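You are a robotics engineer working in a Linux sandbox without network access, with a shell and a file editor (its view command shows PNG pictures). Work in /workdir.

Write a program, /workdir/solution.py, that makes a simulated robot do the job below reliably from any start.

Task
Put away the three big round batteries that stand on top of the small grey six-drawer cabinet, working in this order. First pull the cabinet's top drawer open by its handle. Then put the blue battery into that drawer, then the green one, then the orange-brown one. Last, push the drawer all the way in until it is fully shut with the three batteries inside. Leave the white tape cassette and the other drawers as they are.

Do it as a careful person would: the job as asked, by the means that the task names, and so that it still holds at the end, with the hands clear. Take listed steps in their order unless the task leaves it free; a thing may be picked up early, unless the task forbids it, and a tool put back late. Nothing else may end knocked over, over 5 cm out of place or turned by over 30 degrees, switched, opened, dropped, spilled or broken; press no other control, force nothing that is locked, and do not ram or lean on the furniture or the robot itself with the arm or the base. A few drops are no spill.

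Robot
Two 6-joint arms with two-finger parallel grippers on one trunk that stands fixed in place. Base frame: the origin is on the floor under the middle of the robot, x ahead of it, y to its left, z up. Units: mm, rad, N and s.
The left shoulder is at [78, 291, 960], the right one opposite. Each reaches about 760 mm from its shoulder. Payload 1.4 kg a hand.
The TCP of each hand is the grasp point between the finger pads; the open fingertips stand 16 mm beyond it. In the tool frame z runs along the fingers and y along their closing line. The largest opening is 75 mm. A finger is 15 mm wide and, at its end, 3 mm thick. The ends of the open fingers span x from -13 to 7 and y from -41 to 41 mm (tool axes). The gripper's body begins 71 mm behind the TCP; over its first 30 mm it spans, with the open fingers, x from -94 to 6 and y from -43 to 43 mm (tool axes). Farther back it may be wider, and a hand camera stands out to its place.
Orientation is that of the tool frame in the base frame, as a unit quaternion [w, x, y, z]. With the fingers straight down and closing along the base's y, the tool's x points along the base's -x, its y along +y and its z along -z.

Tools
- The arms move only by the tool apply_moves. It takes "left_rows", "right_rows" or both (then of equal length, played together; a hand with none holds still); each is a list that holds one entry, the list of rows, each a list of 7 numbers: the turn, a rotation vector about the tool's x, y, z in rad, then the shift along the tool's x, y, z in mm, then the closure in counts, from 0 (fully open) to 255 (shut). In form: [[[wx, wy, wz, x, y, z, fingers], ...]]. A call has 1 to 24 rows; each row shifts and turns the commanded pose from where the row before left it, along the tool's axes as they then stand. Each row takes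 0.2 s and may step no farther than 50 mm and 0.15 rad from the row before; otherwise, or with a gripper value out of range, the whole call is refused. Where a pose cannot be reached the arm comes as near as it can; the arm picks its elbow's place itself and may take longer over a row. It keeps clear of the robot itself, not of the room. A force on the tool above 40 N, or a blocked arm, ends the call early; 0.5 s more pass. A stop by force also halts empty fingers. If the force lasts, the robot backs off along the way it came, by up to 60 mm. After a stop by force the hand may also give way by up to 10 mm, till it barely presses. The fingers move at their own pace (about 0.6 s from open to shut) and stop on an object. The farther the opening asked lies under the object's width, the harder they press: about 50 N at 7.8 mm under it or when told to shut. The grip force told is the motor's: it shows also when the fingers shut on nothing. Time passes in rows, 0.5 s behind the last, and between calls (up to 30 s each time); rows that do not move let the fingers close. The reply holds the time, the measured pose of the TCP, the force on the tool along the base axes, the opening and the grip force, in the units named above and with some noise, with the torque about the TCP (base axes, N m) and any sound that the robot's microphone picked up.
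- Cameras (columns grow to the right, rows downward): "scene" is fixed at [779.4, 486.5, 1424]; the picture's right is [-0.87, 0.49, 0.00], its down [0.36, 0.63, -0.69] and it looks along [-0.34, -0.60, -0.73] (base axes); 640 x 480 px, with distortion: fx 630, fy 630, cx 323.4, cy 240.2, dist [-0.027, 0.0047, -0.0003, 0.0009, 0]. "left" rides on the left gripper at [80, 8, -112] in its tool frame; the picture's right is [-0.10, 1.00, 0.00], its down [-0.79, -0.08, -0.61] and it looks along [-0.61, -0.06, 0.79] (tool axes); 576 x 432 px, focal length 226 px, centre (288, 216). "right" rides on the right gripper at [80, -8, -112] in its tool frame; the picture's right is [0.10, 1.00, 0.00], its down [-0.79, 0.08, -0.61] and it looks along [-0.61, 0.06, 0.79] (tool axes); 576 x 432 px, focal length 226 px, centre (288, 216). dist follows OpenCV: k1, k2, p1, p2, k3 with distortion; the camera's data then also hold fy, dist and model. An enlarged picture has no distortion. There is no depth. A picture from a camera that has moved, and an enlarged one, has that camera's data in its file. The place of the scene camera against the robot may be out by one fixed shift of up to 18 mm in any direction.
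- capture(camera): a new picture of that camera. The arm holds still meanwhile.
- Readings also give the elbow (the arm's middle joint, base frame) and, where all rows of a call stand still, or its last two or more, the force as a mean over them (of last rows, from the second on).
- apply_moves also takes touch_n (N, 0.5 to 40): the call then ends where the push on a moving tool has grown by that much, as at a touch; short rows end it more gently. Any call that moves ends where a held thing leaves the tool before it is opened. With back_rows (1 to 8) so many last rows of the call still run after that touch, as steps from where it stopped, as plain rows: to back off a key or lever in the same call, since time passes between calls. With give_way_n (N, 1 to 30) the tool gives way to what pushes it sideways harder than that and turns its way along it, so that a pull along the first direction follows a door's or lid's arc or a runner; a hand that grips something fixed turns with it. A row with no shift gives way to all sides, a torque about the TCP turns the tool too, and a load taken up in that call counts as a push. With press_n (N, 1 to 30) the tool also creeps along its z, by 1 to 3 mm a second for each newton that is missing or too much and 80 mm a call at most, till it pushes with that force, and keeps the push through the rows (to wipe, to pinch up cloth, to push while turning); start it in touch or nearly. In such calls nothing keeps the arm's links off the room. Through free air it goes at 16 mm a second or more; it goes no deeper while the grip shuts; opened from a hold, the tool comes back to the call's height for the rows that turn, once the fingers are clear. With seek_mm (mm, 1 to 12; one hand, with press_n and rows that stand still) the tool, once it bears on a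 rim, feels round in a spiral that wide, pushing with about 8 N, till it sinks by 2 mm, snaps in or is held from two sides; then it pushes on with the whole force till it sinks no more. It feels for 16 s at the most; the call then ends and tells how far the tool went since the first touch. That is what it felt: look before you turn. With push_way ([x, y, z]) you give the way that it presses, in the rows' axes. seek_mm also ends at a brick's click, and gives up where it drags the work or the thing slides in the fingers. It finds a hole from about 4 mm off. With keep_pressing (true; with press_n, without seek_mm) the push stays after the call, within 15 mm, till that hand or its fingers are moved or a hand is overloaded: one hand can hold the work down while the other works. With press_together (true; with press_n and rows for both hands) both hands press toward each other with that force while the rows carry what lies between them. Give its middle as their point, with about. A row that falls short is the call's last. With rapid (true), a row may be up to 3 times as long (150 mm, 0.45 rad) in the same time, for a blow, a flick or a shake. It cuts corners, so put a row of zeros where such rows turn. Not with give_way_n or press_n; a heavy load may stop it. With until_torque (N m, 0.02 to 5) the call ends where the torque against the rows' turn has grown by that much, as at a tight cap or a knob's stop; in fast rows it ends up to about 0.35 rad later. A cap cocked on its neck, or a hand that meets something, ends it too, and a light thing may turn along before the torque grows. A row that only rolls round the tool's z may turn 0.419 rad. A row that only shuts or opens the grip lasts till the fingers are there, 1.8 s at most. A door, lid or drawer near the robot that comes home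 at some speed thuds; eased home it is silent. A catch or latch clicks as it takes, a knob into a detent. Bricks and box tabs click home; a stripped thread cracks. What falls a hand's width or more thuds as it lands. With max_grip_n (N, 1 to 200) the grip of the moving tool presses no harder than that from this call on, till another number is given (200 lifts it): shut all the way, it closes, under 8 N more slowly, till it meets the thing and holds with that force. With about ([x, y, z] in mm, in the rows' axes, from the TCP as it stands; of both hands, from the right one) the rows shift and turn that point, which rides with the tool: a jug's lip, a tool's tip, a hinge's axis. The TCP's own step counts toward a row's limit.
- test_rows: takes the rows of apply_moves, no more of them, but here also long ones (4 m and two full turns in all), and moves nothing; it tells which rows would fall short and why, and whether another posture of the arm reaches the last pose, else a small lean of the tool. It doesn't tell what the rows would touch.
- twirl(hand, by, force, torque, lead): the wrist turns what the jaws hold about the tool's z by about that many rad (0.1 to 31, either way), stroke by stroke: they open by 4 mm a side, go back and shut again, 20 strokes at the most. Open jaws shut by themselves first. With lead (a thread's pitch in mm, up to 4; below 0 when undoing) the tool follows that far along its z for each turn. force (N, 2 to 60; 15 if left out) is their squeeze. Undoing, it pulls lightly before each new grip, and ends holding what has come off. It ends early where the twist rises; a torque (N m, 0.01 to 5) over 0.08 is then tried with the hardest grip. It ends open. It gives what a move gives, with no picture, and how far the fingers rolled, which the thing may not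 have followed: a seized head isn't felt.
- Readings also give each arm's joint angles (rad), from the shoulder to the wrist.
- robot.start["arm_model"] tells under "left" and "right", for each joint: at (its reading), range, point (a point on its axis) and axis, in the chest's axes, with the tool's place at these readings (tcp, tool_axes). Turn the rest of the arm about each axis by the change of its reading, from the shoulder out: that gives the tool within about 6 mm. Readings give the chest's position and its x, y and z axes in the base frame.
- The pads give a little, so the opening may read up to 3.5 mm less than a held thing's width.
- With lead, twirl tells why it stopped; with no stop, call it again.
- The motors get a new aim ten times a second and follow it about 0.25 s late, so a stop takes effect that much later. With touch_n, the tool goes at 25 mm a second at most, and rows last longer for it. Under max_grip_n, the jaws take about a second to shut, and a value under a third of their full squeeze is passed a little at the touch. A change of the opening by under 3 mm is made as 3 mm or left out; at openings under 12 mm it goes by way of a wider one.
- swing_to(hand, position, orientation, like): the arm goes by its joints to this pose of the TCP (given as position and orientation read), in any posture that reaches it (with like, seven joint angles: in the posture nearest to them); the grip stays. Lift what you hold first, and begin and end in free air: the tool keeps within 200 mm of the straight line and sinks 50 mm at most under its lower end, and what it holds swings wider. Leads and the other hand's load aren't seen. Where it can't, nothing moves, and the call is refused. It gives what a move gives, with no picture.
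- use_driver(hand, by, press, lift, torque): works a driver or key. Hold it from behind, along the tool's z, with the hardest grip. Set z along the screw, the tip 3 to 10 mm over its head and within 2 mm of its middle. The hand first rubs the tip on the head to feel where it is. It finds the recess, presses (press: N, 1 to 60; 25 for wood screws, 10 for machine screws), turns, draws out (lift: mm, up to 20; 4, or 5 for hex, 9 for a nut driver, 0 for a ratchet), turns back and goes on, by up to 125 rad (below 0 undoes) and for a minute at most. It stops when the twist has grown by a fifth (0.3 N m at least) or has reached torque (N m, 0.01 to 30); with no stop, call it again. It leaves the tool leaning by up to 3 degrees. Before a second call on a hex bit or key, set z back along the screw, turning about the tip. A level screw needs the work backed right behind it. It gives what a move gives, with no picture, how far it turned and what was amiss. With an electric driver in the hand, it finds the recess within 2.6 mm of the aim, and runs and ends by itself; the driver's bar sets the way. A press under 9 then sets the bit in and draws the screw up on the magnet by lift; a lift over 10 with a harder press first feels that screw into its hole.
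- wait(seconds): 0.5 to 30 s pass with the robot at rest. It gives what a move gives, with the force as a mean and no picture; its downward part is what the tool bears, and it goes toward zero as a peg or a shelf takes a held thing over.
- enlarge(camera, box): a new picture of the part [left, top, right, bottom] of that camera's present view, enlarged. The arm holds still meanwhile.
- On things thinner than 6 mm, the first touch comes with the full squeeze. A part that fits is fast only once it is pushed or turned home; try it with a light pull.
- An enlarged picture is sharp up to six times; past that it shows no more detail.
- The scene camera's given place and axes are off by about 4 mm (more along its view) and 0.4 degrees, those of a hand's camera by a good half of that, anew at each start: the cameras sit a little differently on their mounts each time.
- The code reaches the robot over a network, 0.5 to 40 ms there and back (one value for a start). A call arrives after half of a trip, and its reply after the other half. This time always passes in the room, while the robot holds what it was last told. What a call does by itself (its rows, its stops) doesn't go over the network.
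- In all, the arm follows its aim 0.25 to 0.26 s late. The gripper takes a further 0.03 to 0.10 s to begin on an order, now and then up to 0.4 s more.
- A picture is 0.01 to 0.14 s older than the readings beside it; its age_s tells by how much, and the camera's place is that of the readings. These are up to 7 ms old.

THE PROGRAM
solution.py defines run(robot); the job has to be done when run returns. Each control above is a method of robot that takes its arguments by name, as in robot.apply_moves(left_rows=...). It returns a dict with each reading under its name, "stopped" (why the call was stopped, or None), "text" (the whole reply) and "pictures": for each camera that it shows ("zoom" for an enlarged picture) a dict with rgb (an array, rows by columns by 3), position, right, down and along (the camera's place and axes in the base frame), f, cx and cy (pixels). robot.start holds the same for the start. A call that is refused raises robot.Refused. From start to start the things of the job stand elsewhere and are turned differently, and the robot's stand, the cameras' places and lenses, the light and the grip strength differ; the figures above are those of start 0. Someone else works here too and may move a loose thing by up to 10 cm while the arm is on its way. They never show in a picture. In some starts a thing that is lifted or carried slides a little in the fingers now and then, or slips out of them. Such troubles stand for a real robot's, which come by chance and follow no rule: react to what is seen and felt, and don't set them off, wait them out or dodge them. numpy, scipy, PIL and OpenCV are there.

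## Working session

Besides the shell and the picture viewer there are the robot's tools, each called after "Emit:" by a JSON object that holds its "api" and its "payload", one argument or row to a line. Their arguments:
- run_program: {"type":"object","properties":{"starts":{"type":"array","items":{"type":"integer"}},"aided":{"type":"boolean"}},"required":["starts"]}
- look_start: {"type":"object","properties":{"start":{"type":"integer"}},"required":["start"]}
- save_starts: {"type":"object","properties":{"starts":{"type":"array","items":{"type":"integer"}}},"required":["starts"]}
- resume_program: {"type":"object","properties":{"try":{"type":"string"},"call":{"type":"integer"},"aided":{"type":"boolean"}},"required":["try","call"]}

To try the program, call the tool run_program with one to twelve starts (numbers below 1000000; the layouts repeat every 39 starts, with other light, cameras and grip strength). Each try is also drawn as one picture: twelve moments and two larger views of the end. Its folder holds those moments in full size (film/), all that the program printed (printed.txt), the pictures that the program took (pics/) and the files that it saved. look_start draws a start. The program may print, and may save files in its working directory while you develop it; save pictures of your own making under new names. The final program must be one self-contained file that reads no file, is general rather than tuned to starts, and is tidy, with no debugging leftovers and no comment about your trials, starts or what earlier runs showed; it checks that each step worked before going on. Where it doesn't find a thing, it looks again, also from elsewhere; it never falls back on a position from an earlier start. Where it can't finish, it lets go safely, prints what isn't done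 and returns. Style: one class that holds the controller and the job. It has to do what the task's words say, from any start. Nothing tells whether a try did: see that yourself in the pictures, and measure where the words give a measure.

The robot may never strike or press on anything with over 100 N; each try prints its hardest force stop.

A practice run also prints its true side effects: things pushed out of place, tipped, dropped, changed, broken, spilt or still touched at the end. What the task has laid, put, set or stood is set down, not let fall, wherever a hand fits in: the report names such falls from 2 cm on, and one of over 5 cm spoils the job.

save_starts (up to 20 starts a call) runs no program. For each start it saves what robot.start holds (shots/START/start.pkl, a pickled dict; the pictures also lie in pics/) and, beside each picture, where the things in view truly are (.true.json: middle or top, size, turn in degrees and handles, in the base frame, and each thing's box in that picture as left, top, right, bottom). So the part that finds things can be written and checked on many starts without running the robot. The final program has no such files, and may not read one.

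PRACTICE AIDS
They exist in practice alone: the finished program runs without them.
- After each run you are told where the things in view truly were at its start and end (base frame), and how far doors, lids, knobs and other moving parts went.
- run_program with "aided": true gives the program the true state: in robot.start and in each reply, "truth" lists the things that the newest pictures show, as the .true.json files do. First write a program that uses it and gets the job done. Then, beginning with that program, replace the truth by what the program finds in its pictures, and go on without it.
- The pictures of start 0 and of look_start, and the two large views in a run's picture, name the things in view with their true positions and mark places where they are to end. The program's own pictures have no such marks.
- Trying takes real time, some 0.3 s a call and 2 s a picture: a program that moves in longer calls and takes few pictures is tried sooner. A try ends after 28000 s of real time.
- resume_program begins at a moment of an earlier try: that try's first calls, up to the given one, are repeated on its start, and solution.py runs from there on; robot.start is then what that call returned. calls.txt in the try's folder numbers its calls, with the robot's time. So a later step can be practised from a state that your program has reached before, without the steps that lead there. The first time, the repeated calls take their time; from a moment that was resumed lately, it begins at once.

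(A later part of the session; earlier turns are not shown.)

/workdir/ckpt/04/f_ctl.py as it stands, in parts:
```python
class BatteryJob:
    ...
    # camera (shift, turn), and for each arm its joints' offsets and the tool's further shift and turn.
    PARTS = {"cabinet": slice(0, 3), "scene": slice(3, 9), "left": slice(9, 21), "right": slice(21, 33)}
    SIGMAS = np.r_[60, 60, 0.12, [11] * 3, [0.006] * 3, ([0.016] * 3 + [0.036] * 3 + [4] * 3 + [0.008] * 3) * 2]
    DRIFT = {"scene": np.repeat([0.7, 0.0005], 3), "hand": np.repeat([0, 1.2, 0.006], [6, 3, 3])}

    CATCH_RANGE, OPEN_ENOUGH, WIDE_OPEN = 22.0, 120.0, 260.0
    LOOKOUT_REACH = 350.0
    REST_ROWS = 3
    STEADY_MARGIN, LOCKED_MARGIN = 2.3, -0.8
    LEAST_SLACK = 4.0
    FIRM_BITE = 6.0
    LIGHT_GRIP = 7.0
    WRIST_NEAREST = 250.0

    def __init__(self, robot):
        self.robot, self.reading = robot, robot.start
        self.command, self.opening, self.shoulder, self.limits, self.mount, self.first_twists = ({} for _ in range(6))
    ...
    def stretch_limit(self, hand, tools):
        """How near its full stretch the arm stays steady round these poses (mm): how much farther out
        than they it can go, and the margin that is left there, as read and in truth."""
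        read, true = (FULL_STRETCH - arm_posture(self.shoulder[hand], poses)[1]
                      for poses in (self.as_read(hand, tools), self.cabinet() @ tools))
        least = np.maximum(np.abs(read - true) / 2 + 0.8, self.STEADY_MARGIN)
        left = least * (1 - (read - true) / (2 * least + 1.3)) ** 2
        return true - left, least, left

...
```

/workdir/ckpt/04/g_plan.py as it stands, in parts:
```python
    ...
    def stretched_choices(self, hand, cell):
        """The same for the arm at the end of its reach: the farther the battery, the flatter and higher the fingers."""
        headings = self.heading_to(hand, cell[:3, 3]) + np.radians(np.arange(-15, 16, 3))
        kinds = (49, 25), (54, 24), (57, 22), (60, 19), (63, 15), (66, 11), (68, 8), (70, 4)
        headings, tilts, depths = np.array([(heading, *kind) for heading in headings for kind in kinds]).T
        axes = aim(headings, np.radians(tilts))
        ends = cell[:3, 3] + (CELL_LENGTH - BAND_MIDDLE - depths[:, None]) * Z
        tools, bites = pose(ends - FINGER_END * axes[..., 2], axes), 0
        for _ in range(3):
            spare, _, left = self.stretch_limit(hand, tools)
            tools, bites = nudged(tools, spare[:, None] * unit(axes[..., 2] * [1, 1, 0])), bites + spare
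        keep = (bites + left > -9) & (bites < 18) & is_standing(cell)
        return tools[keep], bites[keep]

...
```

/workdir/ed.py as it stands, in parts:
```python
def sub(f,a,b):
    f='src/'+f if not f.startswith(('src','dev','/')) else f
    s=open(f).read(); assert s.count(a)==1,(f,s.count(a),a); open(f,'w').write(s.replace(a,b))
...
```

```bash
cd /workdir && cat src/h_job.py
```

```text
    # -------------------------------------------------------------- the job

    def lookout(self, hand, heading, target):
        """A high pose, with the elbow not behind the shoulder, from which a hand's camera
        looks at a point; all in the base frame."""
        spot = self.shoulder[hand] + turn_about(Z, heading) @ [self.LOOKOUT_REACH, 0, -40]
        out = target - spot
        tilt = np.arctan2(np.hypot(*out[:2]) + 120, 50 - out[2]) - np.radians(16)
        twist = (np.arctan2(out[1], out[0]) - heading + np.pi) % (2 * np.pi) - np.pi
        return pose(spot, aim(heading + np.clip(twist, -0.9, 0.9), np.clip(tilt, 0.1, 0.6)))

    def travel(self, hand, goal):
        """Move high over everything, and nearer the cabinet where the robot is in its own way."""
        here = self.true_pose(hand)
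        ways = [[goal], *([nudged(halfway(here, goal), by * X), goal] for by in (60, 130)),
                *([nudged(here, by * X), nudged(goal, by * X), goal] for by in (60, 130))]
        self.move(hand, next((way for way in ways if self.can_pass(hand, way)), [goal]))

    def park(self, hand, x=120.0, aside=290.0):
        """Raise an empty hand and take it back to where it overlooks the cabinet from its own side."""
        for forward in (0, 60, 140):
            height = self.true_pose(hand)[2, 3] - TOP
            if height < 115:
                self.shift(hand, [forward, 0, 145 - height], 30)
        self.opening[hand] = FULL_OPENING
        across = (aside if hand == "left" else -aside) - self.shoulder_at(hand)[1]
        heading = self.state[2] + np.arcsin(np.clip(across / self.LOOKOUT_REACH, -0.75, 0.75))
        goal = self.true_pose(hand, self.lookout(hand, heading, carry(self.cabinet(), [x, 0, TOP])))
        if np.abs(difference(goal, self.true_pose(hand)) / np.repeat([25, 0.08], 3)).max() > 1:
            self.travel(hand, goal)

    def find_cabinet(self):
        """Find the cabinet, and with it the errors of the cameras and the hands. Returns whether it was found."""
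        near = batteries_spot([make_view(self.robot.start["pictures"][name], name) for name in ("scene", *HANDS)])
        for swing, bearing in ((0, 0), (0.25, 0.6), (-0.25, -0.6), (0, 0)):
            target = turn_about(Z, bearing) @ [680, 0, TOP] if near is None else near
            for hand in HANDS:
                self.opening[hand] = FULL_OPENING
                out = target - self.shoulder[hand]
                self.play(hand, [self.lookout(hand, np.arctan2(out[1], out[0]) + swing, target)], 45)
            self.state, self.covariance = np.zeros(len(self.SIGMAS)), np.diag(self.SIGMAS ** 2)
            views = [self.picture(name, None if near is None else near, 800) for name in ("scene", *HANDS)]
            near = batteries_spot(views)
            if near is not None and self.agree_on_cabinet(views, near):
                return True
        return False

    def agree_on_cabinet(self, views, near):
        """Take the guess of the cabinet's place that the pictures bear out best; two must show it clearly."""
        best = (0, None, None)
        for view in views:
            for camera in cabinet_guesses(view, near, 0.007 if view["name"] == "scene" else 0.05)[:2]:
                axes = view["camera"][:3, :3] @ camera[:3, :3].T
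                heading = np.arctan2(axes[1, 0], axes[0, 0])
                self.state, self.covariance = np.zeros(len(self.SIGMAS)), np.diag(self.SIGMAS ** 2)
                self.state[:3] = *(view["camera"][:3, 3] - turn_about(Z, heading) @ camera[:3, 3])[:2], heading
                supports = [self.calibrate(view, camera)]
                if supports[0]:
                    supports += [self.calibrate(other) for other in views if other is not view]
                if sum(support > 60 for support in supports) >= 2 and sum(supports) > best[0]:
                    best = sum(supports), self.state, self.covariance
            if best[0] > 270:
                break
        if best[0]:
            _, self.state, self.covariance = best
        return bool(best[0])

    def take_handle(self, hand, roll, lean):
        """Shut the fingers on the handle's bar. Returns whether they have it."""
        grip = self.handle_pose(self.slide, roll, lean)
        above, clear, before = self.handle_approach(grip)
        self.opening[hand] = 40.0 if self.slide < 60 else 32.0
        self.travel(hand, above)
        self.look(hand)
        self.move(hand, [clear, before], 30)
        self.look(hand)
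        self.settle(hand, before, 3.0, 2)
        self.shift(hand, grip[:3, 3] - self.true_pose(hand)[:3, 3], 12)
        if self.settle(hand, grip, 3.0, 3) < 11 and abs(self.grip(hand, 0) - BAR) < 4:
            return True
        self.leave_handle(hand)
        return False

    def slide_in_hand(self, hand):
        tool = self.true_pose(hand)
        return -HANDLE_OUT - carry(tool, 2 * Z)[0]

    def leave_handle(self, hand):
        """Stop pulling or pushing, let go, and draw the fingers out upward."""
        lead = difference(self.command[hand], self.read_pose(hand))
        self.play(hand, [nudged(self.command[hand], -0.7 * lead[:3], -0.7 * lead[3:])])
        self.grip(hand, 36.0 if self.slide_in_hand(hand) < 60 else 30.0)
        above, clear, before = self.handle_approach(self.true_pose(hand))
        for corner, step in ((before, 14), (nudged(clear, 5 * Z), 20), (above, 30)):
            self.shift(hand, corner[:3, 3] - self.true_pose(hand)[:3, 3], step)

    def survey(self, x=120.0, aside=290.0):
        """Look at the cabinet with both hands out of the way. Returns the pictures."""
        for hand in HANDS:
            self.park(hand, x, aside)
        return self.look_round()

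    def unlatch(self, hand):
        """Pull harder step by step, steering the force along the runners. Returns whether the catch has let go."""
        step = np.array([-28.0, 0, -7])
        for _ in range(14):
            if self.slide_in_hand(hand) > self.CATCH_RANGE or self.shift(hand, step, 3):
                break
            force = self.reading[hand + "_ft_force"] @ self.cabinet()[:3, :3]
            step = np.r_[-9, np.clip(0.45 * force[1:], -7, 7)]
        return self.slide_in_hand(hand) > self.CATCH_RANGE

    def open_drawer(self):
        """Pull the drawer out as far as an arm can. Returns whether it is seen to be open wide enough."""
        self.note_things(self.survey())
        slides = np.r_[self.slide, np.arange(self.WIDE_OPEN + 10, max(self.slide, 85), -10)[::-1]]
        plan = self.plan_handle(slides)
        if plan is None or plan[3] < 3:
            return self.slide > self.OPEN_ENOUGH
        hand, roll, lean, count = plan
        wanted, felt = slides[count - 2], None
        if self.take_handle(hand, roll, lean):
            if self.unlatch(hand):
                slides = np.linspace(min(self.slide_in_hand(hand) + 35, wanted), wanted, 20)
                self.play(hand, self.as_read(hand, np.array([self.handle_pose(s, roll, lean) for s in slides])), 13)
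            self.slide = max(self.slide_in_hand(hand), 0)
            felt = self.slide if abs(self.width(hand) - BAR) < 4 and self.slide > self.CATCH_RANGE else None
            self.leave_handle(hand)
        seen = self.measure_slide(self.survey(-self.slide / 3))
        self.slide = felt if felt is not None and abs((seen or 0) - felt) > 10 else seen or 0.0
        return self.slide > max(wanted - 45, self.OPEN_ENOUGH)

    def find_cell(self, name):
        """Look for a battery, and again from other places if it isn't seen."""
        for x, aside in ((120, 290), (-self.slide / 2, 290), (120, 200), (0, 200)):
            if name in self.note_things(self.survey(x, aside)):
                return self.cells[name]
        raise InterruptedError(f"the {name} battery is nowhere to be seen")

    def hide_others(self, view, camera, name):
        """Take the batteries that stand before this one out of the free part of a picture."""
        eye, covered = camera[:3, 3], np.zeros(view["free"].shape, np.uint8)
        for cell in self.cells.values():
            if np.linalg.norm(cell[:3, 3] - eye) < np.linalg.norm(self.cells[name][:3, 3] - eye) - CELL_RADIUS:
                ring = (CELL_RADIUS + 3) * np.c_[DIRECTIONS, np.zeros(len(DIRECTIONS))]
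                rims = [ring + z * Z for z in np.linspace(-BAND_MIDDLE, CELL_LENGTH - BAND_MIDDLE + 3, 8)]
                pixels = project(view, camera, carry(cell, np.concatenate(rims)))
                pixels = pixels[np.isfinite(pixels).all(1)]
                if len(pixels) > 2:
                    cv2.fillConvexPoly(covered, cv2.convexHull(pixels.astype(np.int32)), 1)
        view["free"] &= covered == 0

    def close_look(self, hand, name, doubt=5.0):
        """Correct the hand's place by how its camera sees a battery. Returns whether that is about where it was."""
        cell = self.cells[name]
        view = self.picture(hand, cell[:3, 3], 110 + 6 * doubt)
        camera = self.camera_of(view)
        self.hide_others(view, camera, name)
        freedoms = np.diag([doubt] * 3 + [0, 0, 0.3])[[0, 1, 2] if is_standing(cell) else [0, 1, 2, 5]]
        for blob in colour_blobs(view, COLOURS[name], self.grey[hand])[:3]:
            fit = fit_cell(view, camera, blob, cell, freedoms, self.slide)
            error = cell[:3, 3] - fit[:3, 3]
            if overlap(view, camera, blob, fit, self.slide) > 0.8 and np.linalg.norm(error) < 3.2 * doubt:
                self.state[self.PARTS[hand]][6:9] += self.cabinet()[:3, :3] @ error
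                self.cells[name] = nudged(fit, error)
                return True
        return False

    def hover(self, name, plan):
        """Bring the hand over a battery, following it if it has been moved. Returns the plan as it then stands."""
        hand = plan[0]
        for _ in range(3):
            hover = self.hover_over(hand, plan[1])
            self.opening[hand] = plan[3]
            self.travel(hand, nudged(hover, max(min(self.true_pose(hand)[2, 3], TOP + 160) - hover[2, 3], 0) * Z))
            self.move(hand, [hover])
            views = [self.look(hand), self.look("scene", np.array([DEPTH / 2, 0, TOP]), 600)]
            self.grey[hand] = grey_of(views[0], self.camera_of(views[0]))
            if name not in self.note_things(views) or in_drawer(self.cells[name]):
                return None
            seen = self.close_look(hand, name)
            plan = self.plan_pick(name, [hand])
            if plan is None:
                return None
            change = difference(self.hover_over(hand, plan[1]), self.true_pose(hand))
            if seen and np.linalg.norm(change[:3]) < 35 and np.linalg.norm(change[3:]) < 0.25:
                return plan
        return None

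    def shut_on(self, hand, name, firm):
        """Shut the fingers on a battery, lightly if only their ends reach it. Returns whether they have it."""
        tool = self.true_pose(hand)
        wanted, held = width_across(tool, self.cells[name]), inverse(tool) @ self.cells[name]
        held[1, 3] = 0
        if not firm:
            self.grip(hand, wanted + 12)
        width = self.grip(hand, 0) if firm else self.grip(hand, wanted - 10, self.LIGHT_GRIP)
        if wanted - 8 < width < wanted + 4:
            self.holding, self.firm = (hand, held), firm
        else:
            self.grip(hand, FULL_OPENING)
        return bool(self.holding)

    def lower_by_sight(self, hand, name, grasp, margin, outward):
        """With the arm kept stretched, bring the hand down round a battery. Returns whether it got there."""
        calibration, before = self.state.copy(), np.inf
        for attempt in range(14):
            self.reading = self.robot.wait(seconds=0.5 if margin > 0 else 2.0)
            self.state = calibration.copy()
            if not self.close_look(hand, name, 10):
                continue
            miss = self.true_pose(hand)[:3, 3] - grasp[:3, 3]
            aside, height = -miss @ grasp[:3, 1], miss[2]
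            if abs(aside) < 2 + 0.15 * attempt and -7 < height < 1.5:
                return True
            drop = min(0.8 * height + 3 * np.sign(height) * (abs(height - before) < 0.7), 14) * (not -7 < height < 1.5)
            if margin > 0 and height > 14:
                self.shift(hand, aside * grasp[:3, 1] - min(drop, height - 9) * Z + 15 * outward, 4, margin)
            else:
                self.bend_wrist(hand, aside, -drop, margin)
            before = height
        return False

    def pick_stretched(self, hand, name, grasp, bite):
        """Take a battery at the end of the arm's reach, where the readings are poor, and draw it back."""
        calibration, outward = self.state.copy(), unit((grasp[:3, 3] - self.shoulder_at(hand)) * [1, 1, 0])
        _, margin, left = self.stretch_limit(hand, grasp)
        if left > 6 and bite < 3 * len(self.misses) - 7:
            margin = self.LOCKED_MARGIN
        above = nudged(grasp, 32 * Z - 10 * outward, -0.035 * grasp[:3, 1])
        self.move(hand, [self.hover_over(hand, grasp), above], 15)
        self.shift(hand, 60 * outward, margin=margin)
        if self.lower_by_sight(hand, name, grasp, margin, outward):
            bite += difference(self.true_pose(hand), grasp)[:3] @ outward
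            self.shut_on(hand, name, bite > self.FIRM_BITE + 2)
        lead = difference(self.command[hand], self.read_pose(hand))[2]
        self.bend_wrist(hand, 0, 40, margin)
        self.shift(hand, max(22 - lead, 0) * Z - 30 * outward, 8)
        self.state = calibration

    def pick(self, name, plan):
        plan, first = self.hover(name, plan), plan
        if plan is not None:
            hand, grasp, bite, self.opening[hand] = plan
            if self.room(hand, grasp)[1] < self.LEAST_SLACK:
                self.pick_stretched(hand, name, grasp, bite)
            else:
                self.move(hand, [self.hover_over(hand, grasp), nudged(grasp, 6 * Z)], 15)
                if self.close_look(hand, name):
                    self.settle(hand, grasp)
                    self.shut_on(hand, name, True)
        if not self.holding:
            self.misses.append((plan or first)[:2])

    def still_held(self, hand, name):
        """Whether the battery is still in the fingers; notes how it sits in them now."""
        held = self.holding[1]
        if self.width(hand) < 2 * CELL_RADIUS - 8.5:
            self.holding = None
            return False
        view = self.picture(hand, carry(self.true_pose(hand), held[:3, 3]), 150)
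        freedoms = np.diag([6, 1.5, 6, 0, 0.15, 0])[[0, 1, 2, 4]]
        for blob in colour_blobs(view, COLOURS[name], self.grey[hand])[:1]:
            fit = fit_cell(view, self.mount[hand], blob, held, freedoms, None)
            if overlap(view, self.mount[hand], blob, fit, None) > 0.8:
                self.holding = hand, fit
        return True

    def plan_carry(self, hand, name, levels, rises):
        """Corners of a way to set the held battery down, or None."""
        tool, held = self.true_pose(hand), self.holding[1]
        balls = np.concatenate([gripper_balls(hand, self.width(hand)), cell_balls(held)])
        low = carry(tool, cell_balls(held)[:, :3])[:, 2].min() - TOP
        start = nudged(tool, -low * Z)
        for level in levels:
            plans = self.place_plans(hand, name, tool, tool @ held, self.release_opening(tool, tool @ held), level)
            for _, goal, cell in plans[:8]:
                way = self.route(hand, goal, balls, rises, rises[0] - 6, name, start)
                if way and self.can_pass(hand, [*way, way[-2]]):
                    return way, cell
        return None

    def set_down(self, hand, cell):
        """Lower the held battery onto the place of `cell` till it bears, and let go."""
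        goal = cell @ inverse(self.holding[1])
        near = nudged(goal, 10 * Z)
        self.move(hand, [near], 15)
        self.settle(hand, near, 3.0, 2)
        drop = self.true_pose(hand)[2, 3] - goal[2, 3] - 1
        for by in (drop, 4, 4, 4, 4, 4):
            before = self.true_pose(hand)[2, 3]
            self.shift(hand, -by * Z, 4)
            after = self.true_pose(hand)[2, 3]
            if by != drop and before - after < by / 2 and after < goal[2, 3] + 5:
                break
        tool = self.true_pose(hand)
        self.grip(hand, self.release_opening(tool, cell))
        self.holding = None

    def put(self, name, levels):
        """Carry the held battery to the first of these levels that it can be set down on with this grip."""
        hand, held = self.holding
        rises = (22, 40, 60, 82, 105)
        for _ in range(3):
            low = carry(self.true_pose(hand), cell_balls(held)[:, :3])[:, 2].min() - TOP
            if low < rises[0] - 8:
                self.shift(hand, (rises[0] + 8 - low) * Z, 7)
        planned_for, cell = None, self.cells[name]
        for _ in range(4):
            if not self.still_held(hand, name):
                return
            held = self.holding[1]
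            if planned_for is not None and np.abs(difference(held, planned_for) / np.repeat([5, 0.08], 3)).max() < 1:
                break
            plan = self.plan_carry(hand, name, levels, rises)
            if plan is None:
                break
            (way, cell), planned_for = plan, held
            self.move(hand, way[:-1], 20)
            self.look(hand)
        self.set_down(hand, cell)
        self.cells[name] = cell

    def stow(self, name):
        """Bring a battery a step nearer to its place. Returns whether it is seen to be in the drawer."""
        if not self.holding:
            if in_drawer(self.find_cell(name)):
                return True
            plan = self.plan_pick(name)
            if plan is None:
                raise InterruptedError(f"the {name} battery cannot be reached")
            self.pick(name, plan)
        if self.holding:
            self.put(name, (FLOOR, TOP) if self.firm else (TOP,))
        return False

    def shut_drawer(self):
        """Push the drawer home. Returns whether it was felt to stop there and is seen to be shut."""
        for hand in HANDS:
            self.park(hand)
        plan, home = self.plan_handle(np.linspace(self.slide, -10, 12)), False
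        if plan is not None and self.take_handle(*plan[:3]):
            hand, roll, lean, _ = plan
            slides = np.r_[np.arange(self.slide, 30, -11), np.arange(min(self.slide, 30), -12, -4)]
            self.play(hand, self.as_read(hand, np.array([self.handle_pose(s, roll, lean) for s in slides])))
            for _ in range(6):
                before = self.slide_in_hand(hand)
                stopped = self.shift(hand, 8 * X, 4)
                self.slide = max(self.slide_in_hand(hand), 0)
                home = self.slide < 3 and (bool(stopped) or before - self.slide_in_hand(hand) < 2.5)
                if home or stopped:
                    break
            self.leave_handle(hand)
        seen = self.measure_slide(self.survey())
        self.slide = seen or min(self.slide, PANEL)
        return home and seen is None

    def withdraw(self):
        """Lower what is held till it bears, let go, and take the hands clear."""
        if self.holding:
            hand = self.holding[0]
            for _ in range(20):
                if self.shift(hand, -10 * Z, 5) or difference(self.read_pose(hand), self.command[hand])[2] > 12:
                    break
            self.grip(hand, self.width(hand) + 15)
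        for hand in HANDS:
            with contextlib.suppress(InterruptedError, self.robot.Refused):
                self.park(hand)

    def persist(self, attempt, tries):
        """Repeat an attempt till it tells that its step is done. Returns whether it is."""
        self.misses = []
        for _ in range(tries):
            try:
                if attempt():
                    return True
            except (InterruptedError, self.robot.Refused) as trouble:
                print(f"An attempt was broken off: {trouble}.")
        return False

    def run(self):
        if not self.find_cabinet():
            print("The cabinet was not found. Nothing is done.")
            return
        steps = [("open the top drawer", self.open_drawer, 5),
                 *((f"put the {name} battery in", functools.partial(self.stow, name), 12) for name in COLOURS),
                 ("shut the drawer", self.shut_drawer, 4)]
        for index, (step, attempt, tries) in enumerate(steps):
            if not self.persist(attempt, tries):
                self.withdraw()
                print(f"Not done: {'; '.join(step[0] for step in steps[index:])}.")
                return
            print(f"Done: {step}.")


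def run(robot):
    BatteryJob(robot).run()
```

```bash
cd /workdir && cat ed.py && cat chk.py && cat devwrap.py && cat tr.sh && python3 - <<'E'
from ed import *
sub('f_ctl.py',"STEADY_MARGIN, LOCKED_MARGIN = 2.3, -0.8","STEADY_MARGIN = 2.3")
sub('h_job.py',"""        _, margin, left = self.stretch_limit(hand, grasp)
        if left > 6 and bite < 3 * len(self.misses) - 7:
            margin = self.LOCKED_MARGIN
""","""        margin = self.stretch_limit(hand, grasp)[1]
""")
sub('h_job.py',"seconds=0.5 if margin > 0 else 2.0","seconds=0.5")
sub('h_job.py',"if margin > 0 and height > 14:","if height > 14:")
sub('g_plan.py',"""            spare, _, left = self.stretch_limit(hand, tools)
""","""            spare = self.stretch_limit(hand, tools)[0]
""")
sub('g_plan.py',"(bites + left > -9)","(bites > -12)")
sub('f_ctl.py',"""        than they it can go, and the margin that is left there, as read and in truth.\"\"\"""","""        than they it can go, and the margin that is left there as read.\"\"\"""")
sub('f_ctl.py',"return true - left, least, left","return true - left, least")
E
./build.sh dev
```

```text
def sub(f,a,b):
    f='src/'+f if not f.startswith(('src','dev','/')) else f
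    s=open(f).read(); assert s.count(a)==1,(f,s.count(a),a); open(f,'w').write(s.replace(a,b))
def block(f,start,end,new):
    f='src/'+f; s=open(f).read(); a=s.index(start); b=s.index(end,a+1) if end else len(s); open(f,'w').write(s[:a]+new+s[b:])
import sys,glob,re,numpy as np
for d in sorted(glob.glob(f'runs/{sys.argv[1]}*'),key=lambda p:int(p.split('start')[1].split('_')[0])):
    T=open(d+'/trace.txt').read().split('\n'); o=[]; last=None; sl=0; first=None; picks=[]; weak=0; fmax=0; catch=[[0,0]]
    for l in T:
        if 'TRUTH' in l:
            t=eval(l[l.index('{'):]); c=t.get('cells'); sl=t.get('slide',0)
            if c:
                first=first or c
                if last and len(c)==len(last)==3:
                    for k,(a,b) in enumerate(zip(last,c)):
                        if abs(b[3]-a[3])>8: o.append(f'{l.split()[1]}:{"bgo"[k]} tilt {b}')
                        elif np.abs(np.subtract(a,b)[:3]).max()>8 and not re.search('put|set_down|shut_dr|shift<pick_str',prev): o.append(f'{l.split()[1]}:{"bgo"[k]} moved {a[:3]}->{b[:3]}')
                last=c
            continue
        if l[:1].isdigit():
            prev=l; m=re.search(r' w [\d.]+ (.*)',l)
            if m and m.group(1).strip() not in('heard: click',): o.append(l.split()[0]+':'+l.split()[4][:18]+' '+re.sub(r'.* hand out of reach.*?\(','',m.group(1))[:70])
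            m=re.search(r'F \[(.*?)\]',l)
            if m: fmax=max(fmax,np.linalg.norm([float(x) for x in m.group(1).split()]))
            if 'shift<unlatch' in l: catch.append(abs(np.array([float(x) for x in m.group(1).split()]))[:2]); 
            if 'grip<shut_on' in l and float(l.split(' w ')[1].split()[0])<40: picks.append(pp+':'+l.split(' w ')[1].split()[0])
        if '> plan_pick' in l:
            m=re.search(r'(\w)\w+ \[.*az (\S+) tilt (\S+) bite (\S+) open (\d+) room (\S+)',l); pp=f'{m[1]}{m[3]}'+('' if m[4]=='16' else f'b{m[4]}')+('' if m[5]=='75' else 'n')+('S' if float(m[6])<3.5 else '') if m else None
        if '> calibrate' in l and l.split()[4]=='0' and int(l.split()[2])>5: weak+=1
        if re.search(r'> (close_look|still_held) False|> (plan_\w+) None|Traceback',l): o.append(prev.split()[0]+':'+' '.join(l.split()[1:3]))
        if '> measure_slide' in l and (abs(float(l.split()[2].replace('None','0'))-sl)>3): o.append(f'slide {l.split()[2]} vs {sl}')
    ok=last and len(last)==3 and all(c[2]<560 and c[2]>525 for c in last) and sl<1
    print(d[5:],'OK' if ok else f'?? {sl} {last}',picks,f'weak{weak} F{fmax:.0f} catch{np.linalg.norm(catch,axis=1).max():.0f}/{len(catch)-1}',*o[:12],sep=' | ')


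# ======== dev wrapper (never in the final program)
import pickle, time, traceback
np.set_printoptions(precision=1,suppress=True,linewidth=170)
class Spy:
    def __init__(s,robot):
        s.r=robot; s.start=robot.start; s.Refused=robot.Refused; s.log=[]; s.truth={}; s.n=0; s.f=open('trace.txt','w'); s.job=None; s.C=None; s.note(robot.start); s.tc=[]; s.moves=[]
    def p(s,*a): print(*a,file=s.f,flush=True)
    def note(s,r):
        t=r.get('truth') or []
        for x in t:
            if x['name']=='top manuals cabinet drawer':
                a=-np.array(x['axis']); a/=np.linalg.norm(a); o=np.array(x['handles'][0])+(40+x['now'])*a; o[2]=0
                if s.C is None: s.C=pose(o,turn(np.arctan2(a[1],a[0])*Z))
                s.truth['slide']=x['now']
        c=[x for x in t if x['name']=='d cell']
        if c and s.C is not None: s.truth['cells']=[(*carry(inverse(s.C),x['centre']).round().astype(int).tolist(),x['tilt']) for x in c]
    def __getattr__(s,k):
        def call(**a):
            r=getattr(s.r,k)(**a); s.n+=1; old=str(s.truth); s.note(r); j=s.job
            import sys; f=sys._getframe(1); st=[]
            while f:
                if f.f_code.co_name not in('w','run','persist','<listcomp>') and 'self' in f.f_locals and f.f_locals['self'] is j: st.append(f.f_code.co_name)
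                f=f.f_back
            st='<'.join(x for x in st if x not in('play','picture'))
            if k=='apply_moves':
                h='left' if 'left_rows' in a else 'right'; q0=j.read_pose(h); j.reading=r; T=j.true_pose(h); c=j.command[h]; cs=[c]
                for w in a[h+'_rows'][0]: c=c@pose(w[3:6],turn(w[:3])); cs.append(c)
                s.moves.append(dict(n=s.n,h=h,st=st,before=q0,cmds=np.array(cs),read=j.read_pose(h),q=r[h+'_joint angles'],F=r[h+'_ft_force']))
                ex=[l for l in r['text'].split('\n') if not l.startswith(('left_','right_','chest','time','stops so far')) and 'joints allow' not in l]
                s.p(s.n,r['time'],h[0],len(a[h+'_rows'][0]),st,T[:3,3],'F',np.round(r[h+'_ft_force']).astype(int),'w',r[h+'_width'],*ex)
            elif k=='test_rows' and 'every row' not in r['text']: s.p(s.n,'test',list(a)[0][0],r['text'][r['text'].find('(row'):][:50])
            for c,p in (r.get('pictures') or {}).items():
                q=dict(p); q['rgb']=cv2.imencode('.webp',p['rgb'],[cv2.IMWRITE_WEBP_QUALITY,97])[1]
                s.log.append(dict(n=s.n,cam=a.get('camera',c),pic=q,st=st,truth=dict(s.truth),state=j.state.copy(),cov=j.covariance.copy(),slide=j.slide,cells=dict(j.cells),holding=j.holding,read={x:y for x,y in j.reading.items() if x not in('pictures','text','truth')}))
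            if str(s.truth)!=old: s.p('   TRUTH',s.n,s.truth)
            return r
        return call
def run(robot):
    s=Spy(robot); j=s.job=BatteryJob(s); s.p('   TRUTH',s.truth)
    def wrap(name,fmt):
        if not hasattr(j,name): return
        g=getattr(j,name)
        def w(*a,**k):
            t=time.process_time(); r=g(*a,**k); o=fmt(r,*a)
            if o is not None: s.p('  >',name,o,f'{time.process_time()-t:.1f}s')
            return r
        setattr(j,name,w)
    def cs(c): return f"{(c[:3,3]-6.5*c[:3,2]*is_standing(c))}{'' if is_standing(c) else ' L'+str(round(np.degrees(np.arctan2(c[1,2],c[0,2]))))}"
    def ts(T): return f"{T[:3,3]} az {np.degrees(np.arctan2(-T[0,1],T[1,1])):.0f} tilt {np.degrees(np.arccos(-T[2,2])):.0f}"
    def cal(r,v,*a):
        return f"{s.n} {v['name']} {r:.0f} "+(f"{j.state[j.PARTS[v['name']]][6:9]} {np.degrees(j.state[j.PARTS[v['name']]][:6])}" if v['name']!='scene' else '')
    wrap('calibrate',cal)
    wrap('find_cabinet',lambda r:f"{j.state[:2]} {np.degrees(j.state[2]):.1f} err {difference(j.cabinet(),s.C)[:2] if s.C is not None else ''}")
    wrap('note_things',lambda r,*a:' '.join(f"{n[0]}{'' if n in r else '?'}{cs(c)}" for n,c in j.cells.items())+f' cass {j.cassette}')
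    wrap('close_look',lambda r,h,n,*a:f'{r} {ts(j.true_pose(h))} s {j.state[j.PARTS[h]][6:9]}')
    wrap('plan_pick',lambda r,*a:r and f'{r[0]} {ts(r[1])} bite {r[2]:.0f} open {r[3]:.0f} room {j.room(r[0],r[1])[1]:.0f} lim {np.array(j.stretch_limit(r[0],r[1])[1:])}' or 'None')
    wrap('plan_handle',lambda r,sl:r and f'{r[0]} {np.degrees(r[1:3])} {sl[r[3]-1]}' or 'None')
    wrap('measure_slide',lambda r,*a:f'{r}')
    wrap('plan_carry',lambda r,*a:r and f'{ts(r[0][-1])} via {r[0][1][:3,3]} cell {cs(r[1])}' or 'None')
    wrap('still_held',lambda r,*a:f"{r} "+(f"{j.holding[1][:3,3]} tilt {np.degrees(np.arctan2(j.holding[1][0,2],-j.holding[1][2,2])):.1f}" if j.holding else ''))
    exec(DEV_HOOK,globals(),dict(j=j,s=s))
    try: j.run()
    except Exception: s.p(traceback.format_exc()); print(traceback.format_exc()[-600:])
    finally: pickle.dump(dict(log=s.log,moves=s.moves,C=s.C,mount=j.mount,shoulder=j.shoulder),open('log.pkl','wb'))
DEV_HOOK=''
#!/bin/bash
# tr.sh run from to : trace lines
sed -n "${2:-1},${3:-999}p" runs/$1/trace.txt | sed -e 's/np.float64//g; s/ hand out of reach, approached as far as the arm can//; s/<find_cell<stow//; s/<stow//; s/<survey//; s/  */ /g; s/ [0-9]*\.[0-9]s$//' | awk '/TRUTH/{k=$0; sub(/TRUTH [0-9]+/,"",k); sub(/.slide.: [-0-9.]+,/,"",k); if(k==p && !ENVIRON["ALL"])next; p=k}1' | cut -c1-${W:-190}
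```

Emit:
{"api": "run_program", "payload": {
  "starts": [24,25,27,30,31,33,34,35,37],
  "aided": true
}}

```text
start 24: the program ran to its end; ended at 211 s after 174 calls; force stops 0; side effects: none; picture: runs/040_start24/film.png
truly, at the start (base frame, mm): top manuals cabinet drawer middle [648.0, -20.0, 537.0], slid to 0.0 (shut 0.0, open 315.0); d cell middle [549.0, -136.0, 650.0], turned 179.0 degrees; d cell middle [616.0, -7.0, 650.0], turned 86.0 degrees; d cell middle [554.0, -32.0, 650.0], turned -42.0 degrees; dehumidifier power button middle [562.0, -465.0, 920.0], slid to -0.0 (shut 0.0, open 4.0); furnace service switch middle [425.0, 548.0, 780.0], turned to 50.0 degrees (shut 0.0, open 50.0)
truly, at the end (base frame, mm): top manuals cabinet drawer middle [648.0, -20.0, 537.0], slid to 0.0 (shut 0.0, open 315.0); d cell middle [685.0, -72.0, 545.0], turned -122.0 degrees; d cell middle [715.0, 27.0, 545.0], turned 65.0 degrees; d cell middle [628.0, 36.0, 545.0], turned 18.0 degrees; furnace burner door middle [248.0, 593.0, 1160.0], turned to 0.0 degrees (shut 0.0, open 100.0)
truly, parts that move: top manuals cabinet drawer slides from 0 (shut) to 315 (open) mm: 0 at the start, 0 to 234.3 on the way, 0 at the end; dehumidifier power button slides from 0 (shut) to 4 (open) mm: -0 at the start, -0 to -0 on the way, -0 at the end; furnace service switch turns from 0 (shut) to 50 (open) degrees: 50 at the start, 50 to 50 on the way, 50 at the end; second manuals cabinet drawer slides from 0 (shut) to 315 (open) mm: 0 at the start, 0 to 0 on the way, 0 at the end; third manuals cabinet drawer slides from 0 (shut) to 315 (open) mm: 0 at the start, 0 to 0 on the way, 0 at the end; fourth manuals cabinet drawer slides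 from 0 (shut) to 315 (open) mm: 0 at the start, 0 to 0 on the way, 0 at the end; fifth manuals cabinet drawer slides from 0 (shut) to 315 (open) mm: 0 at the start, 0 to 0 on the way, 0 at the end; furnace burner door turns from 0 (shut) to 100 (open) degrees: 0 at the start, 0 to 0 on the way, 0 at the end
Done: open the top drawer.
Done: put the blue battery in.
Done: put the green battery in.
Done: put the orange-brown battery in.
Done: shut the drawer.

start 25: the program ran to its end; ended at 515 s after 489 calls; force stops 0; side effects: none; picture: runs/040_start25/film.png
truly, at the start (base frame, mm): top manuals cabinet drawer middle [698.0, 30.0, 537.0], slid to 0.0 (shut 0.0, open 315.0); d cell middle [674.0, 12.0, 650.0], turned -162.0 degrees; d cell middle [705.0, 132.0, 650.0], turned 23.0 degrees; d cell middle [639.0, 82.0, 650.0], turned -112.0 degrees; dehumidifier power button middle [612.0, -415.0, 920.0], slid to -0.0 (shut 0.0, open 4.0)
truly, at the end (base frame, mm): top manuals cabinet drawer middle [496.0, 30.0, 537.0], slid to 202.0 (shut 0.0, open 315.0); d cell middle [572.0, 75.0, 545.0], turned -162.0 degrees; top manuals cabinet drawer inside top [569.0, 30.0, 516.0], turned -90.0 degrees; d cell middle [540.0, -22.0, 545.0], turned 22.0 degrees; d cell middle [476.0, 40.0, 545.0], turned -154.0 degrees; dehumidifier power button middle [612.0, -415.0, 920.0], slid to -0.0 (shut 0.0, open 4.0); furnace service switch middle [475.0, 598.0, 780.0], turned to 50.0 degrees (shut 0.0, open 50.0); furnace burner door middle [298.0, 643.0, 1160.0], turned to 0.0 degrees (shut 0.0, open 100.0)
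truly, parts that move: top manuals cabinet drawer slides from 0 (shut) to 315 (open) mm: 0 at the start, 0 to 244 on the way, 202 at the end; dehumidifier power button slides from 0 (shut) to 4 (open) mm: -0 at the start, -0 to -0 on the way, -0 at the end; furnace burner door turns from 0 (shut) to 100 (open) degrees: 0 at the start, 0 to 0 on the way, 0 at the end; second manuals cabinet drawer slides from 0 (shut) to 315 (open) mm: 0 at the start, 0 to 0 on the way, 0 at the end; third manuals cabinet drawer slides from 0 (shut) to 315 (open) mm: 0 at the start, 0 to 0 on the way, 0 at the end; fourth manuals cabinet drawer slides from 0 (shut) to 315 (open) mm: 0 at the start, 0 to 0 on the way, 0 at the end; fifth manuals cabinet drawer slides from 0 (shut) to 315 (open) mm: 0 at the start, 0 to 0 on the way, 0 at the end; furnace service switch turns from 0 (shut) to 50 (open) degrees: 50 at the start, 50 to 50 on the way, 50 at the end
Done: open the top drawer.
Done: put the blue battery in.
Done: put the green battery in.
Done: put the orange-brown battery in.
Not done: shut the drawer.

start 27: the program ran to its end; ended at 254 s after 209 calls; force stops 0; side effects: none; picture: runs/040_start27/film.png
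truly, at the start (base frame, mm): top manuals cabinet drawer middle [648.0, -70.0, 537.0], slid to 0.0 (shut 0.0, open 315.0); d cell middle [601.0, -124.0, 650.0], turned -123.0 degrees; d cell middle [746.0, -110.0, 650.0], turned -141.0 degrees; d cell middle [558.0, 1.0, 650.0], turned 83.0 degrees
truly, at the end (base frame, mm): top manuals cabinet drawer middle [648.0, -70.0, 537.0], slid to 0.0 (shut 0.0, open 315.0); d cell middle [678.0, -78.0, 545.0], turned -80.0 degrees; d cell middle [627.0, -93.0, 545.0], turned 48.0 degrees; furnace burner door middle [248.0, 543.0, 1160.0], turned to 0.0 degrees (shut 0.0, open 100.0)
truly, parts that move: top manuals cabinet drawer slides from 0 (shut) to 315 (open) mm: 0 at the start, 0 to 211.2 on the way, 0 at the end; second manuals cabinet drawer slides from 0 (shut) to 315 (open) mm: 0 at the start, 0 to 0 on the way, 0 at the end; third manuals cabinet drawer slides from 0 (shut) to 315 (open) mm: 0 at the start, 0 to 0 on the way, 0 at the end; fourth manuals cabinet drawer slides from 0 (shut) to 315 (open) mm: 0 at the start, 0 to 0 on the way, 0 at the end; fifth manuals cabinet drawer slides from 0 (shut) to 315 (open) mm: 0 at the start, 0 to 0 on the way, 0 at the end; furnace service switch turns from 0 (shut) to 50 (open) degrees: 50 at the start, 50 to 50 on the way, 50 at the end; furnace burner door turns from 0 (shut) to 100 (open) degrees: 0 at the start, 0 to 0 on the way, 0 at the end
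Done: open the top drawer.
Done: put the blue battery in.
Done: put the green battery in.
Done: put the orange-brown battery in.
Done: shut the drawer.

start 30: the program ran to its end; ended at 253 s after 201 calls; force stops 0; side effects: none; picture: runs/040_start30/film.png
truly, at the start (base frame, mm): top manuals cabinet drawer middle [698.0, -20.0, 537.0], slid to 0.0 (shut 0.0, open 315.0); d cell middle [728.0, -129.0, 650.0], turned -93.0 degrees; d cell middle [723.0, 90.0, 650.0], turned 9.0 degrees; d cell middle [719.0, 30.0, 650.0], turned 129.0 degrees; dehumidifier power button middle [612.0, -465.0, 920.0], slid to -0.0 (shut 0.0, open 4.0)
truly, at the end (base frame, mm): top manuals cabinet drawer middle [698.0, -20.0, 537.0], slid to 0.1 (shut 0.0, open 315.0); d cell middle [745.0, -66.0, 545.0], turned 117.0 degrees; dehumidifier power button middle [612.0, -465.0, 920.0], slid to -0.0 (shut 0.0, open 4.0); humidity dial middle [605.0, -670.0, 912.0], turned to 70.0 degrees (shut 0.0, open 140.0); furnace burner door middle [298.0, 593.0, 1160.0], turned to 0.0 degrees (shut 0.0, open 100.0)
truly, parts that move: top manuals cabinet drawer slides from 0 (shut) to 315 (open) mm: 0 at the start, 0 to 241.7 on the way, 0.1 at the end; dehumidifier power button slides from 0 (shut) to 4 (open) mm: -0 at the start, -0 to -0 on the way, -0 at the end; furnace burner door turns from 0 (shut) to 100 (open) degrees: 0 at the start, 0 to 0 on the way, 0 at the end; humidity dial turns from 0 (shut) to 140 (open) degrees: 70 at the start, 70 to 70 on the way, 70 at the end; second manuals cabinet drawer slides from 0 (shut) to 315 (open) mm: 0 at the start, 0 to 0 on the way, 0 at the end; third manuals cabinet drawer slides from 0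 (shut) to 315 (open) mm: 0 at the start, 0 to 0 on the way, 0 at the end; fourth manuals cabinet drawer slides from 0 (shut) to 315 (open) mm: 0 at the start, 0 to 0 on the way, 0 at the end; fifth manuals cabinet drawer slides from 0 (shut) to 315 (open) mm: 0 at the start, 0 to 0 on the way, 0 at the end
Done: open the top drawer.
Done: put the blue battery in.
Done: put the green battery in.
Done: put the orange-brown battery in.
Done: shut the drawer.

start 31: the program ran to its end; ended at 216 s after 177 calls; force stops 0; side effects: none; picture: runs/040_start31/film.png
truly, at the start (base frame, mm): top manuals cabinet drawer middle [648.0, -70.0, 537.0], slid to 0.0 (shut 0.0, open 315.0); d cell middle [660.0, -56.0, 650.0], turned -107.0 degrees; d cell middle [705.0, -167.0, 650.0], turned 61.0 degrees; d cell middle [690.0, 26.0, 650.0], turned 102.0 degrees; dehumidifier power button middle [562.0, -515.0, 920.0], slid to -0.0 (shut 0.0, open 4.0); furnace service switch middle [425.0, 498.0, 780.0], turned to 50.0 degrees (shut 0.0, open 50.0); dehumidifier cord middle [831.0, -350.0, 684.0]
truly, at the end (base frame, mm): top manuals cabinet drawer middle [648.0, -70.0, 537.0], slid to 0.0 (shut 0.0, open 315.0); d cell middle [668.0, -98.0, 545.0], turned -48.0 degrees; d cell middle [609.0, -69.0, 545.0], turned 28.0 degrees; furnace burner door middle [248.0, 543.0, 1160.0], turned to 0.0 degrees (shut 0.0, open 100.0)
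truly, parts that move: top manuals cabinet drawer slides from 0 (shut) to 315 (open) mm: 0 at the start, 0 to 205.1 on the way, 0 at the end; dehumidifier power button slides from 0 (shut) to 4 (open) mm: -0 at the start, -0 to -0 on the way, -0 at the end; furnace service switch turns from 0 (shut) to 50 (open) degrees: 50 at the start, 50 to 50 on the way, 50 at the end; second manuals cabinet drawer slides from 0 (shut) to 315 (open) mm: 0 at the start, 0 to 0 on the way, 0 at the end; third manuals cabinet drawer slides from 0 (shut) to 315 (open) mm: 0 at the start, 0 to 0 on the way, 0 at the end; fourth manuals cabinet drawer slides from 0 (shut) to 315 (open) mm: 0 at the start, 0 to 0 on the way, 0 at the end; fifth manuals cabinet drawer slides from 0 (shut) to 315 (open) mm: 0 at the start, 0 to 0 on the way, 0 at the end; furnace burner door turns from 0 (shut) to 100 (open) degrees: 0 at the start, 0 to 0 on the way, 0 at the end
Done: open the top drawer.
Done: put the blue battery in.
Done: put the green battery in.
Done: put the orange-brown battery in.
Done: shut the drawer.

start 33: the program ran to its end; ended at 204 s after 167 calls; force stops 0; side effects: none; picture: runs/040_start33/film.png
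truly, at the start (base frame, mm): top manuals cabinet drawer middle [648.0, -70.0, 537.0], slid to 0.0 (shut 0.0, open 315.0); d cell middle [611.0, -183.0, 650.0], turned 18.0 degrees; d cell middle [586.0, -71.0, 650.0], turned 148.0 degrees; d cell middle [677.0, 46.0, 650.0], turned 180.0 degrees; dehumidifier power button middle [562.0, -515.0, 920.0], slid to -0.0 (shut 0.0, open 4.0); furnace service switch middle [425.0, 498.0, 780.0], turned to 50.0 degrees (shut 0.0, open 50.0)
truly, at the end (base frame, mm): top manuals cabinet drawer middle [648.0, -70.0, 537.0], slid to 0.0 (shut 0.0, open 315.0); d cell middle [653.0, -12.0, 545.0], turned 101.0 degrees; d cell middle [653.0, -109.0, 545.0], turned -162.0 degrees; d cell middle [699.0, -61.0, 545.0], turned 154.0 degrees; furnace service switch middle [425.0, 498.0, 780.0], turned to 50.0 degrees (shut 0.0, open 50.0); humidity dial middle [555.0, -720.0, 912.0], turned to 70.0 degrees (shut 0.0, open 140.0); furnace burner door middle [248.0, 543.0, 1160.0], turned to 0.0 degrees (shut 0.0, open 100.0)
truly, parts that move: top manuals cabinet drawer slides from 0 (shut) to 315 (open) mm: 0 at the start, 0 to 214.3 on the way, 0 at the end; dehumidifier power button slides from 0 (shut) to 4 (open) mm: -0 at the start, -0 to -0 on the way, -0 at the end; furnace service switch turns from 0 (shut) to 50 (open) degrees: 50 at the start, 50 to 50 on the way, 50 at the end; furnace burner door turns from 0 (shut) to 100 (open) degrees: 0 at the start, 0 to 0 on the way, 0 at the end; second manuals cabinet drawer slides from 0 (shut) to 315 (open) mm: 0 at the start, 0 to 0 on the way, 0 at the end; third manuals cabinet drawer slides from 0 (shut) to 315 (open) mm: 0 at the start, 0 to 0 on the way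, 0 at the end; fourth manuals cabinet drawer slides from 0 (shut) to 315 (open) mm: 0 at the start, 0 to 0 on the way, 0 at the end; fifth manuals cabinet drawer slides from 0 (shut) to 315 (open) mm: 0 at the start, 0 to 0 on the way, 0 at the end
Done: open the top drawer.
Done: put the blue battery in.
Done: put the green battery in.
Done: put the orange-brown battery in.
Done: shut the drawer.

start 34: the program ran to its end; ended at 208 s after 164 calls; force stops 0; side effects: none; picture: runs/040_start34/film.png
truly, at the start (base frame, mm): top manuals cabinet drawer middle [698.0, 30.0, 537.0], slid to 0.0 (shut 0.0, open 315.0); d cell middle [593.0, -30.0, 650.0], turned -90.0 degrees; d cell middle [683.0, -13.0, 650.0], turned 163.0 degrees; d cell middle [605.0, 152.0, 650.0], turned -28.0 degrees; dehumidifier power button middle [612.0, -415.0, 920.0], slid to -0.0 (shut 0.0, open 4.0)
truly, at the end (base frame, mm): top manuals cabinet drawer middle [698.0, 30.0, 537.0], slid to 0.0 (shut 0.0, open 315.0); d cell middle [738.0, -22.0, 545.0], turned -31.0 degrees; d cell middle [764.0, 76.0, 545.0], turned 177.0 degrees; d cell middle [681.0, 84.0, 545.0], turned -88.0 degrees; dehumidifier power button middle [612.0, -415.0, 920.0], slid to -0.0 (shut 0.0, open 4.0); furnace service switch middle [475.0, 598.0, 780.0], turned to 50.0 degrees (shut 0.0, open 50.0); humidity dial middle [605.0, -620.0, 912.0], turned to 70.0 degrees (shut 0.0, open 140.0); furnace burner door middle [298.0, 643.0, 1160.0], turned to 0.0 degrees (shut 0.0, open 100.0)
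truly, parts that move: top manuals cabinet drawer slides from 0 (shut) to 315 (open) mm: 0 at the start, 0 to 234.4 on the way, 0 at the end; dehumidifier power button slides from 0 (shut) to 4 (open) mm: -0 at the start, -0 to -0 on the way, -0 at the end; furnace burner door turns from 0 (shut) to 100 (open) degrees: 0 at the start, 0 to 0 on the way, 0 at the end; humidity dial turns from 0 (shut) to 140 (open) degrees: 70 at the start, 70 to 70 on the way, 70 at the end; second manuals cabinet drawer slides from 0 (shut) to 315 (open) mm: 0 at the start, 0 to 0 on the way, 0 at the end; third manuals cabinet drawer slides from 0 (shut) to 315 (open) mm: 0 at the start, 0 to 0 on the way, 0 at the end; fourth manuals cabinet drawer slides from 0 (shut) to 315 (open) mm: 0 at the start, 0 to 0 on the way, 0 at the end; fifth manuals cabinet drawer slides from 0 (shut) to 315 (open) mm: 0 at the start, 0 to 0 on the way, 0 at the end
Done: open the top drawer.
Done: put the blue battery in.
Done: put the green battery in.
Done: put the orange-brown battery in.
Done: shut the drawer.

start 35: the program ran to its end; ended at 314 s after 278 calls; force stops 0; side effects: none; picture: runs/040_start35/film.png
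truly, at the start (base frame, mm): top manuals cabinet drawer middle [698.0, 30.0, 537.0], slid to 0.0 (shut 0.0, open 315.0); d cell middle [709.0, 8.0, 650.0], turned -42.0 degrees; d cell middle [643.0, 154.0, 650.0], turned -1.0 degrees; d cell middle [628.0, -29.0, 650.0], turned 97.0 degrees; dehumidifier power button middle [612.0, -415.0, 920.0], slid to -0.0 (shut 0.0, open 4.0)
truly, at the end (base frame, mm): top manuals cabinet drawer middle [698.0, 30.0, 537.0], slid to 0.0 (shut 0.0, open 315.0); d cell middle [751.0, 6.0, 545.0], turned 16.0 degrees; d cell middle [744.0, 81.0, 545.0], turned -63.0 degrees; d cell middle [675.0, -10.0, 545.0], turned 157.0 degrees; dehumidifier power button middle [612.0, -415.0, 920.0], slid to -0.0 (shut 0.0, open 4.0); furnace burner door middle [298.0, 643.0, 1160.0], turned to 0.0 degrees (shut 0.0, open 100.0)
truly, parts that move: top manuals cabinet drawer slides from 0 (shut) to 315 (open) mm: 0 at the start, 0 to 242.4 on the way, 0 at the end; dehumidifier power button slides from 0 (shut) to 4 (open) mm: -0 at the start, -0 to -0 on the way, -0 at the end; furnace service switch turns from 0 (shut) to 50 (open) degrees: 50 at the start, 50 to 50 on the way, 50 at the end; second manuals cabinet drawer slides from 0 (shut) to 315 (open) mm: 0 at the start, 0 to 0 on the way, 0 at the end; third manuals cabinet drawer slides from 0 (shut) to 315 (open) mm: 0 at the start, 0 to 0 on the way, 0 at the end; fourth manuals cabinet drawer slides from 0 (shut) to 315 (open) mm: 0 at the start, 0 to 0 on the way, 0 at the end; fifth manuals cabinet drawer slides from 0 (shut) to 315 (open) mm: 0 at the start, 0 to 0 on the way, 0 at the end; furnace burner door turns from 0 (shut) to 100 (open) degrees: 0 at the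 start, 0 to 0 on the way, 0 at the end
Done: open the top drawer.
Done: put the blue battery in.
Done: put the green battery in.
Done: put the orange-brown battery in.
Done: shut the drawer.

start 37: the program ran to its end; ended at 204 s after 172 calls; force stops 0; side effects: none; picture: runs/040_start37/film.png
truly, at the start (base frame, mm): top manuals cabinet drawer middle [648.0, -20.0, 537.0], slid to 0.0 (shut 0.0, open 315.0); d cell middle [685.0, -123.0, 650.0], turned -16.0 degrees; d cell middle [619.0, 31.0, 650.0], turned -130.0 degrees; d cell middle [565.0, -51.0, 650.0], turned -121.0 degrees
truly, at the end (base frame, mm): top manuals cabinet drawer middle [648.0, -20.0, 537.0], slid to 0.0 (shut 0.0, open 315.0); d cell middle [691.0, -46.0, 545.0], turned 50.0 degrees; d cell middle [676.0, 23.0, 545.0], turned 165.0 degrees; d cell middle [630.0, -62.0, 545.0], turned -163.0 degrees; furnace burner door middle [248.0, 593.0, 1160.0], turned to 0.0 degrees (shut 0.0, open 100.0)
truly, parts that move: top manuals cabinet drawer slides from 0 (shut) to 315 (open) mm: 0 at the start, 0 to 222.4 on the way, 0 at the end; second manuals cabinet drawer slides from 0 (shut) to 315 (open) mm: 0 at the start, 0 to 0 on the way, 0 at the end; third manuals cabinet drawer slides from 0 (shut) to 315 (open) mm: 0 at the start, 0 to 0 on the way, 0 at the end; fourth manuals cabinet drawer slides from 0 (shut) to 315 (open) mm: 0 at the start, 0 to 0 on the way, 0 at the end; fifth manuals cabinet drawer slides from 0 (shut) to 315 (open) mm: 0 at the start, 0 to 0 on the way, 0 at the end; furnace service switch turns from 0 (shut) to 50 (open) degrees: 50 at the start, 50 to 50 on the way, 50 at the end; furnace burner door turns from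 0 (shut) to 100 (open) degrees: 0 at the start, 0 to 0 on the way, 0 at the end; dehumidifier power button slides from 0 (shut) to 4 (open) mm: -0 at the start, -0 to -0 on the way, -0 at the end
Done: open the top drawer.
Done: put the blue battery in.
Done: put the green battery in.
Done: put the orange-brown battery in.
Done: shut the drawer.
```

```bash
cd /workdir; python3 chk.py 040; grep -n "shut_dr" runs/040_start25/trace.txt | head -1; wc -l runs/040_start25/trace.txt
```

```text
040_start24 | OK | ['r18:30.3', 'r44:31.8', 'r25:30.3'] | weak1 F18 catch18/5
040_start25 | ?? 202.0 [(-8, 45, 545, 0), (-40, -52, 545, 0), (-104, 10, 545, 0)] | ['r59:30.5', 'l70b-5S:30.8', 'r32:31.1', 'l49:32.2'] | weak4 F23 catch22/5 | 84:g moved (125, 102, 650)->(146, 9, 650) | 101:close_look False | 101:close_look False | 101:close_look False | 101:close_look False | 101:close_look False | 101:close_look False | 101:close_look False | 101:close_look False | 101:close_look False | 101:close_look False | 101:close_look False
040_start27 | OK | ['r25:32.3', 'r63b11S:30.1', 'r68b11S:30.2', 'r32:31.4'] | weak1 F24 catch23/6 | 106:bend_wrist<pick_st stopped in row 11 (right hand): the held thing left the tool; the comm | 106:g moved (216, -39, 650)->(226, -36, 650) | 107:still_held False | 137:g moved (226, -35, 650)->(238, -31, 662)
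040_start30 | OK | ['r59:30.7', 'l59n:30.9', 'l59:32.5', 'l63b10S:30.9'] | weak1 F24 catch23/6 | 96:shift<put<stow stopped in row 6 (left hand): the held thing left the tool; the comman | 96:still_held False | 158:o moved (139, 50, 650)->(155, 43, 667)
040_start31 | OK | ['r49:31.8', 'r54:32.2', 'l59:31.8'] | weak1 F17 catch15/4
040_start33 | OK | ['r25:31.4', 'r25:31.1', 'l54:30.2'] | weak1 F20 catch19/4
040_start34 | OK | ['r32:30.3', 'r59:32.5', 'l25:31.9'] | weak1 F26 catch24/6
040_start35 | OK | ['r70b9S:30.2', 'l38:31.4', 'r44:30.5'] | weak1 F26 catch19/4 | 55:close_look False | 55:close_look False | 55:close_look False | 55:close_look False | 55:close_look False | 55:close_look False | 55:close_look False | 55:close_look False | 55:close_look False | 55:close_look False | 55:close_look False | 55:close_look False
040_start37 | OK | ['r49:30.5', 'l44:30.2', 'r25:31.9'] | weak1 F15 catch13/4
441:417 431.0 l 13 move<travel<take_handle<shut_drawer [-208.1   -0.8  748.4] F [-2  3  2] w 31.6
515 runs/040_start25/trace.txt
```

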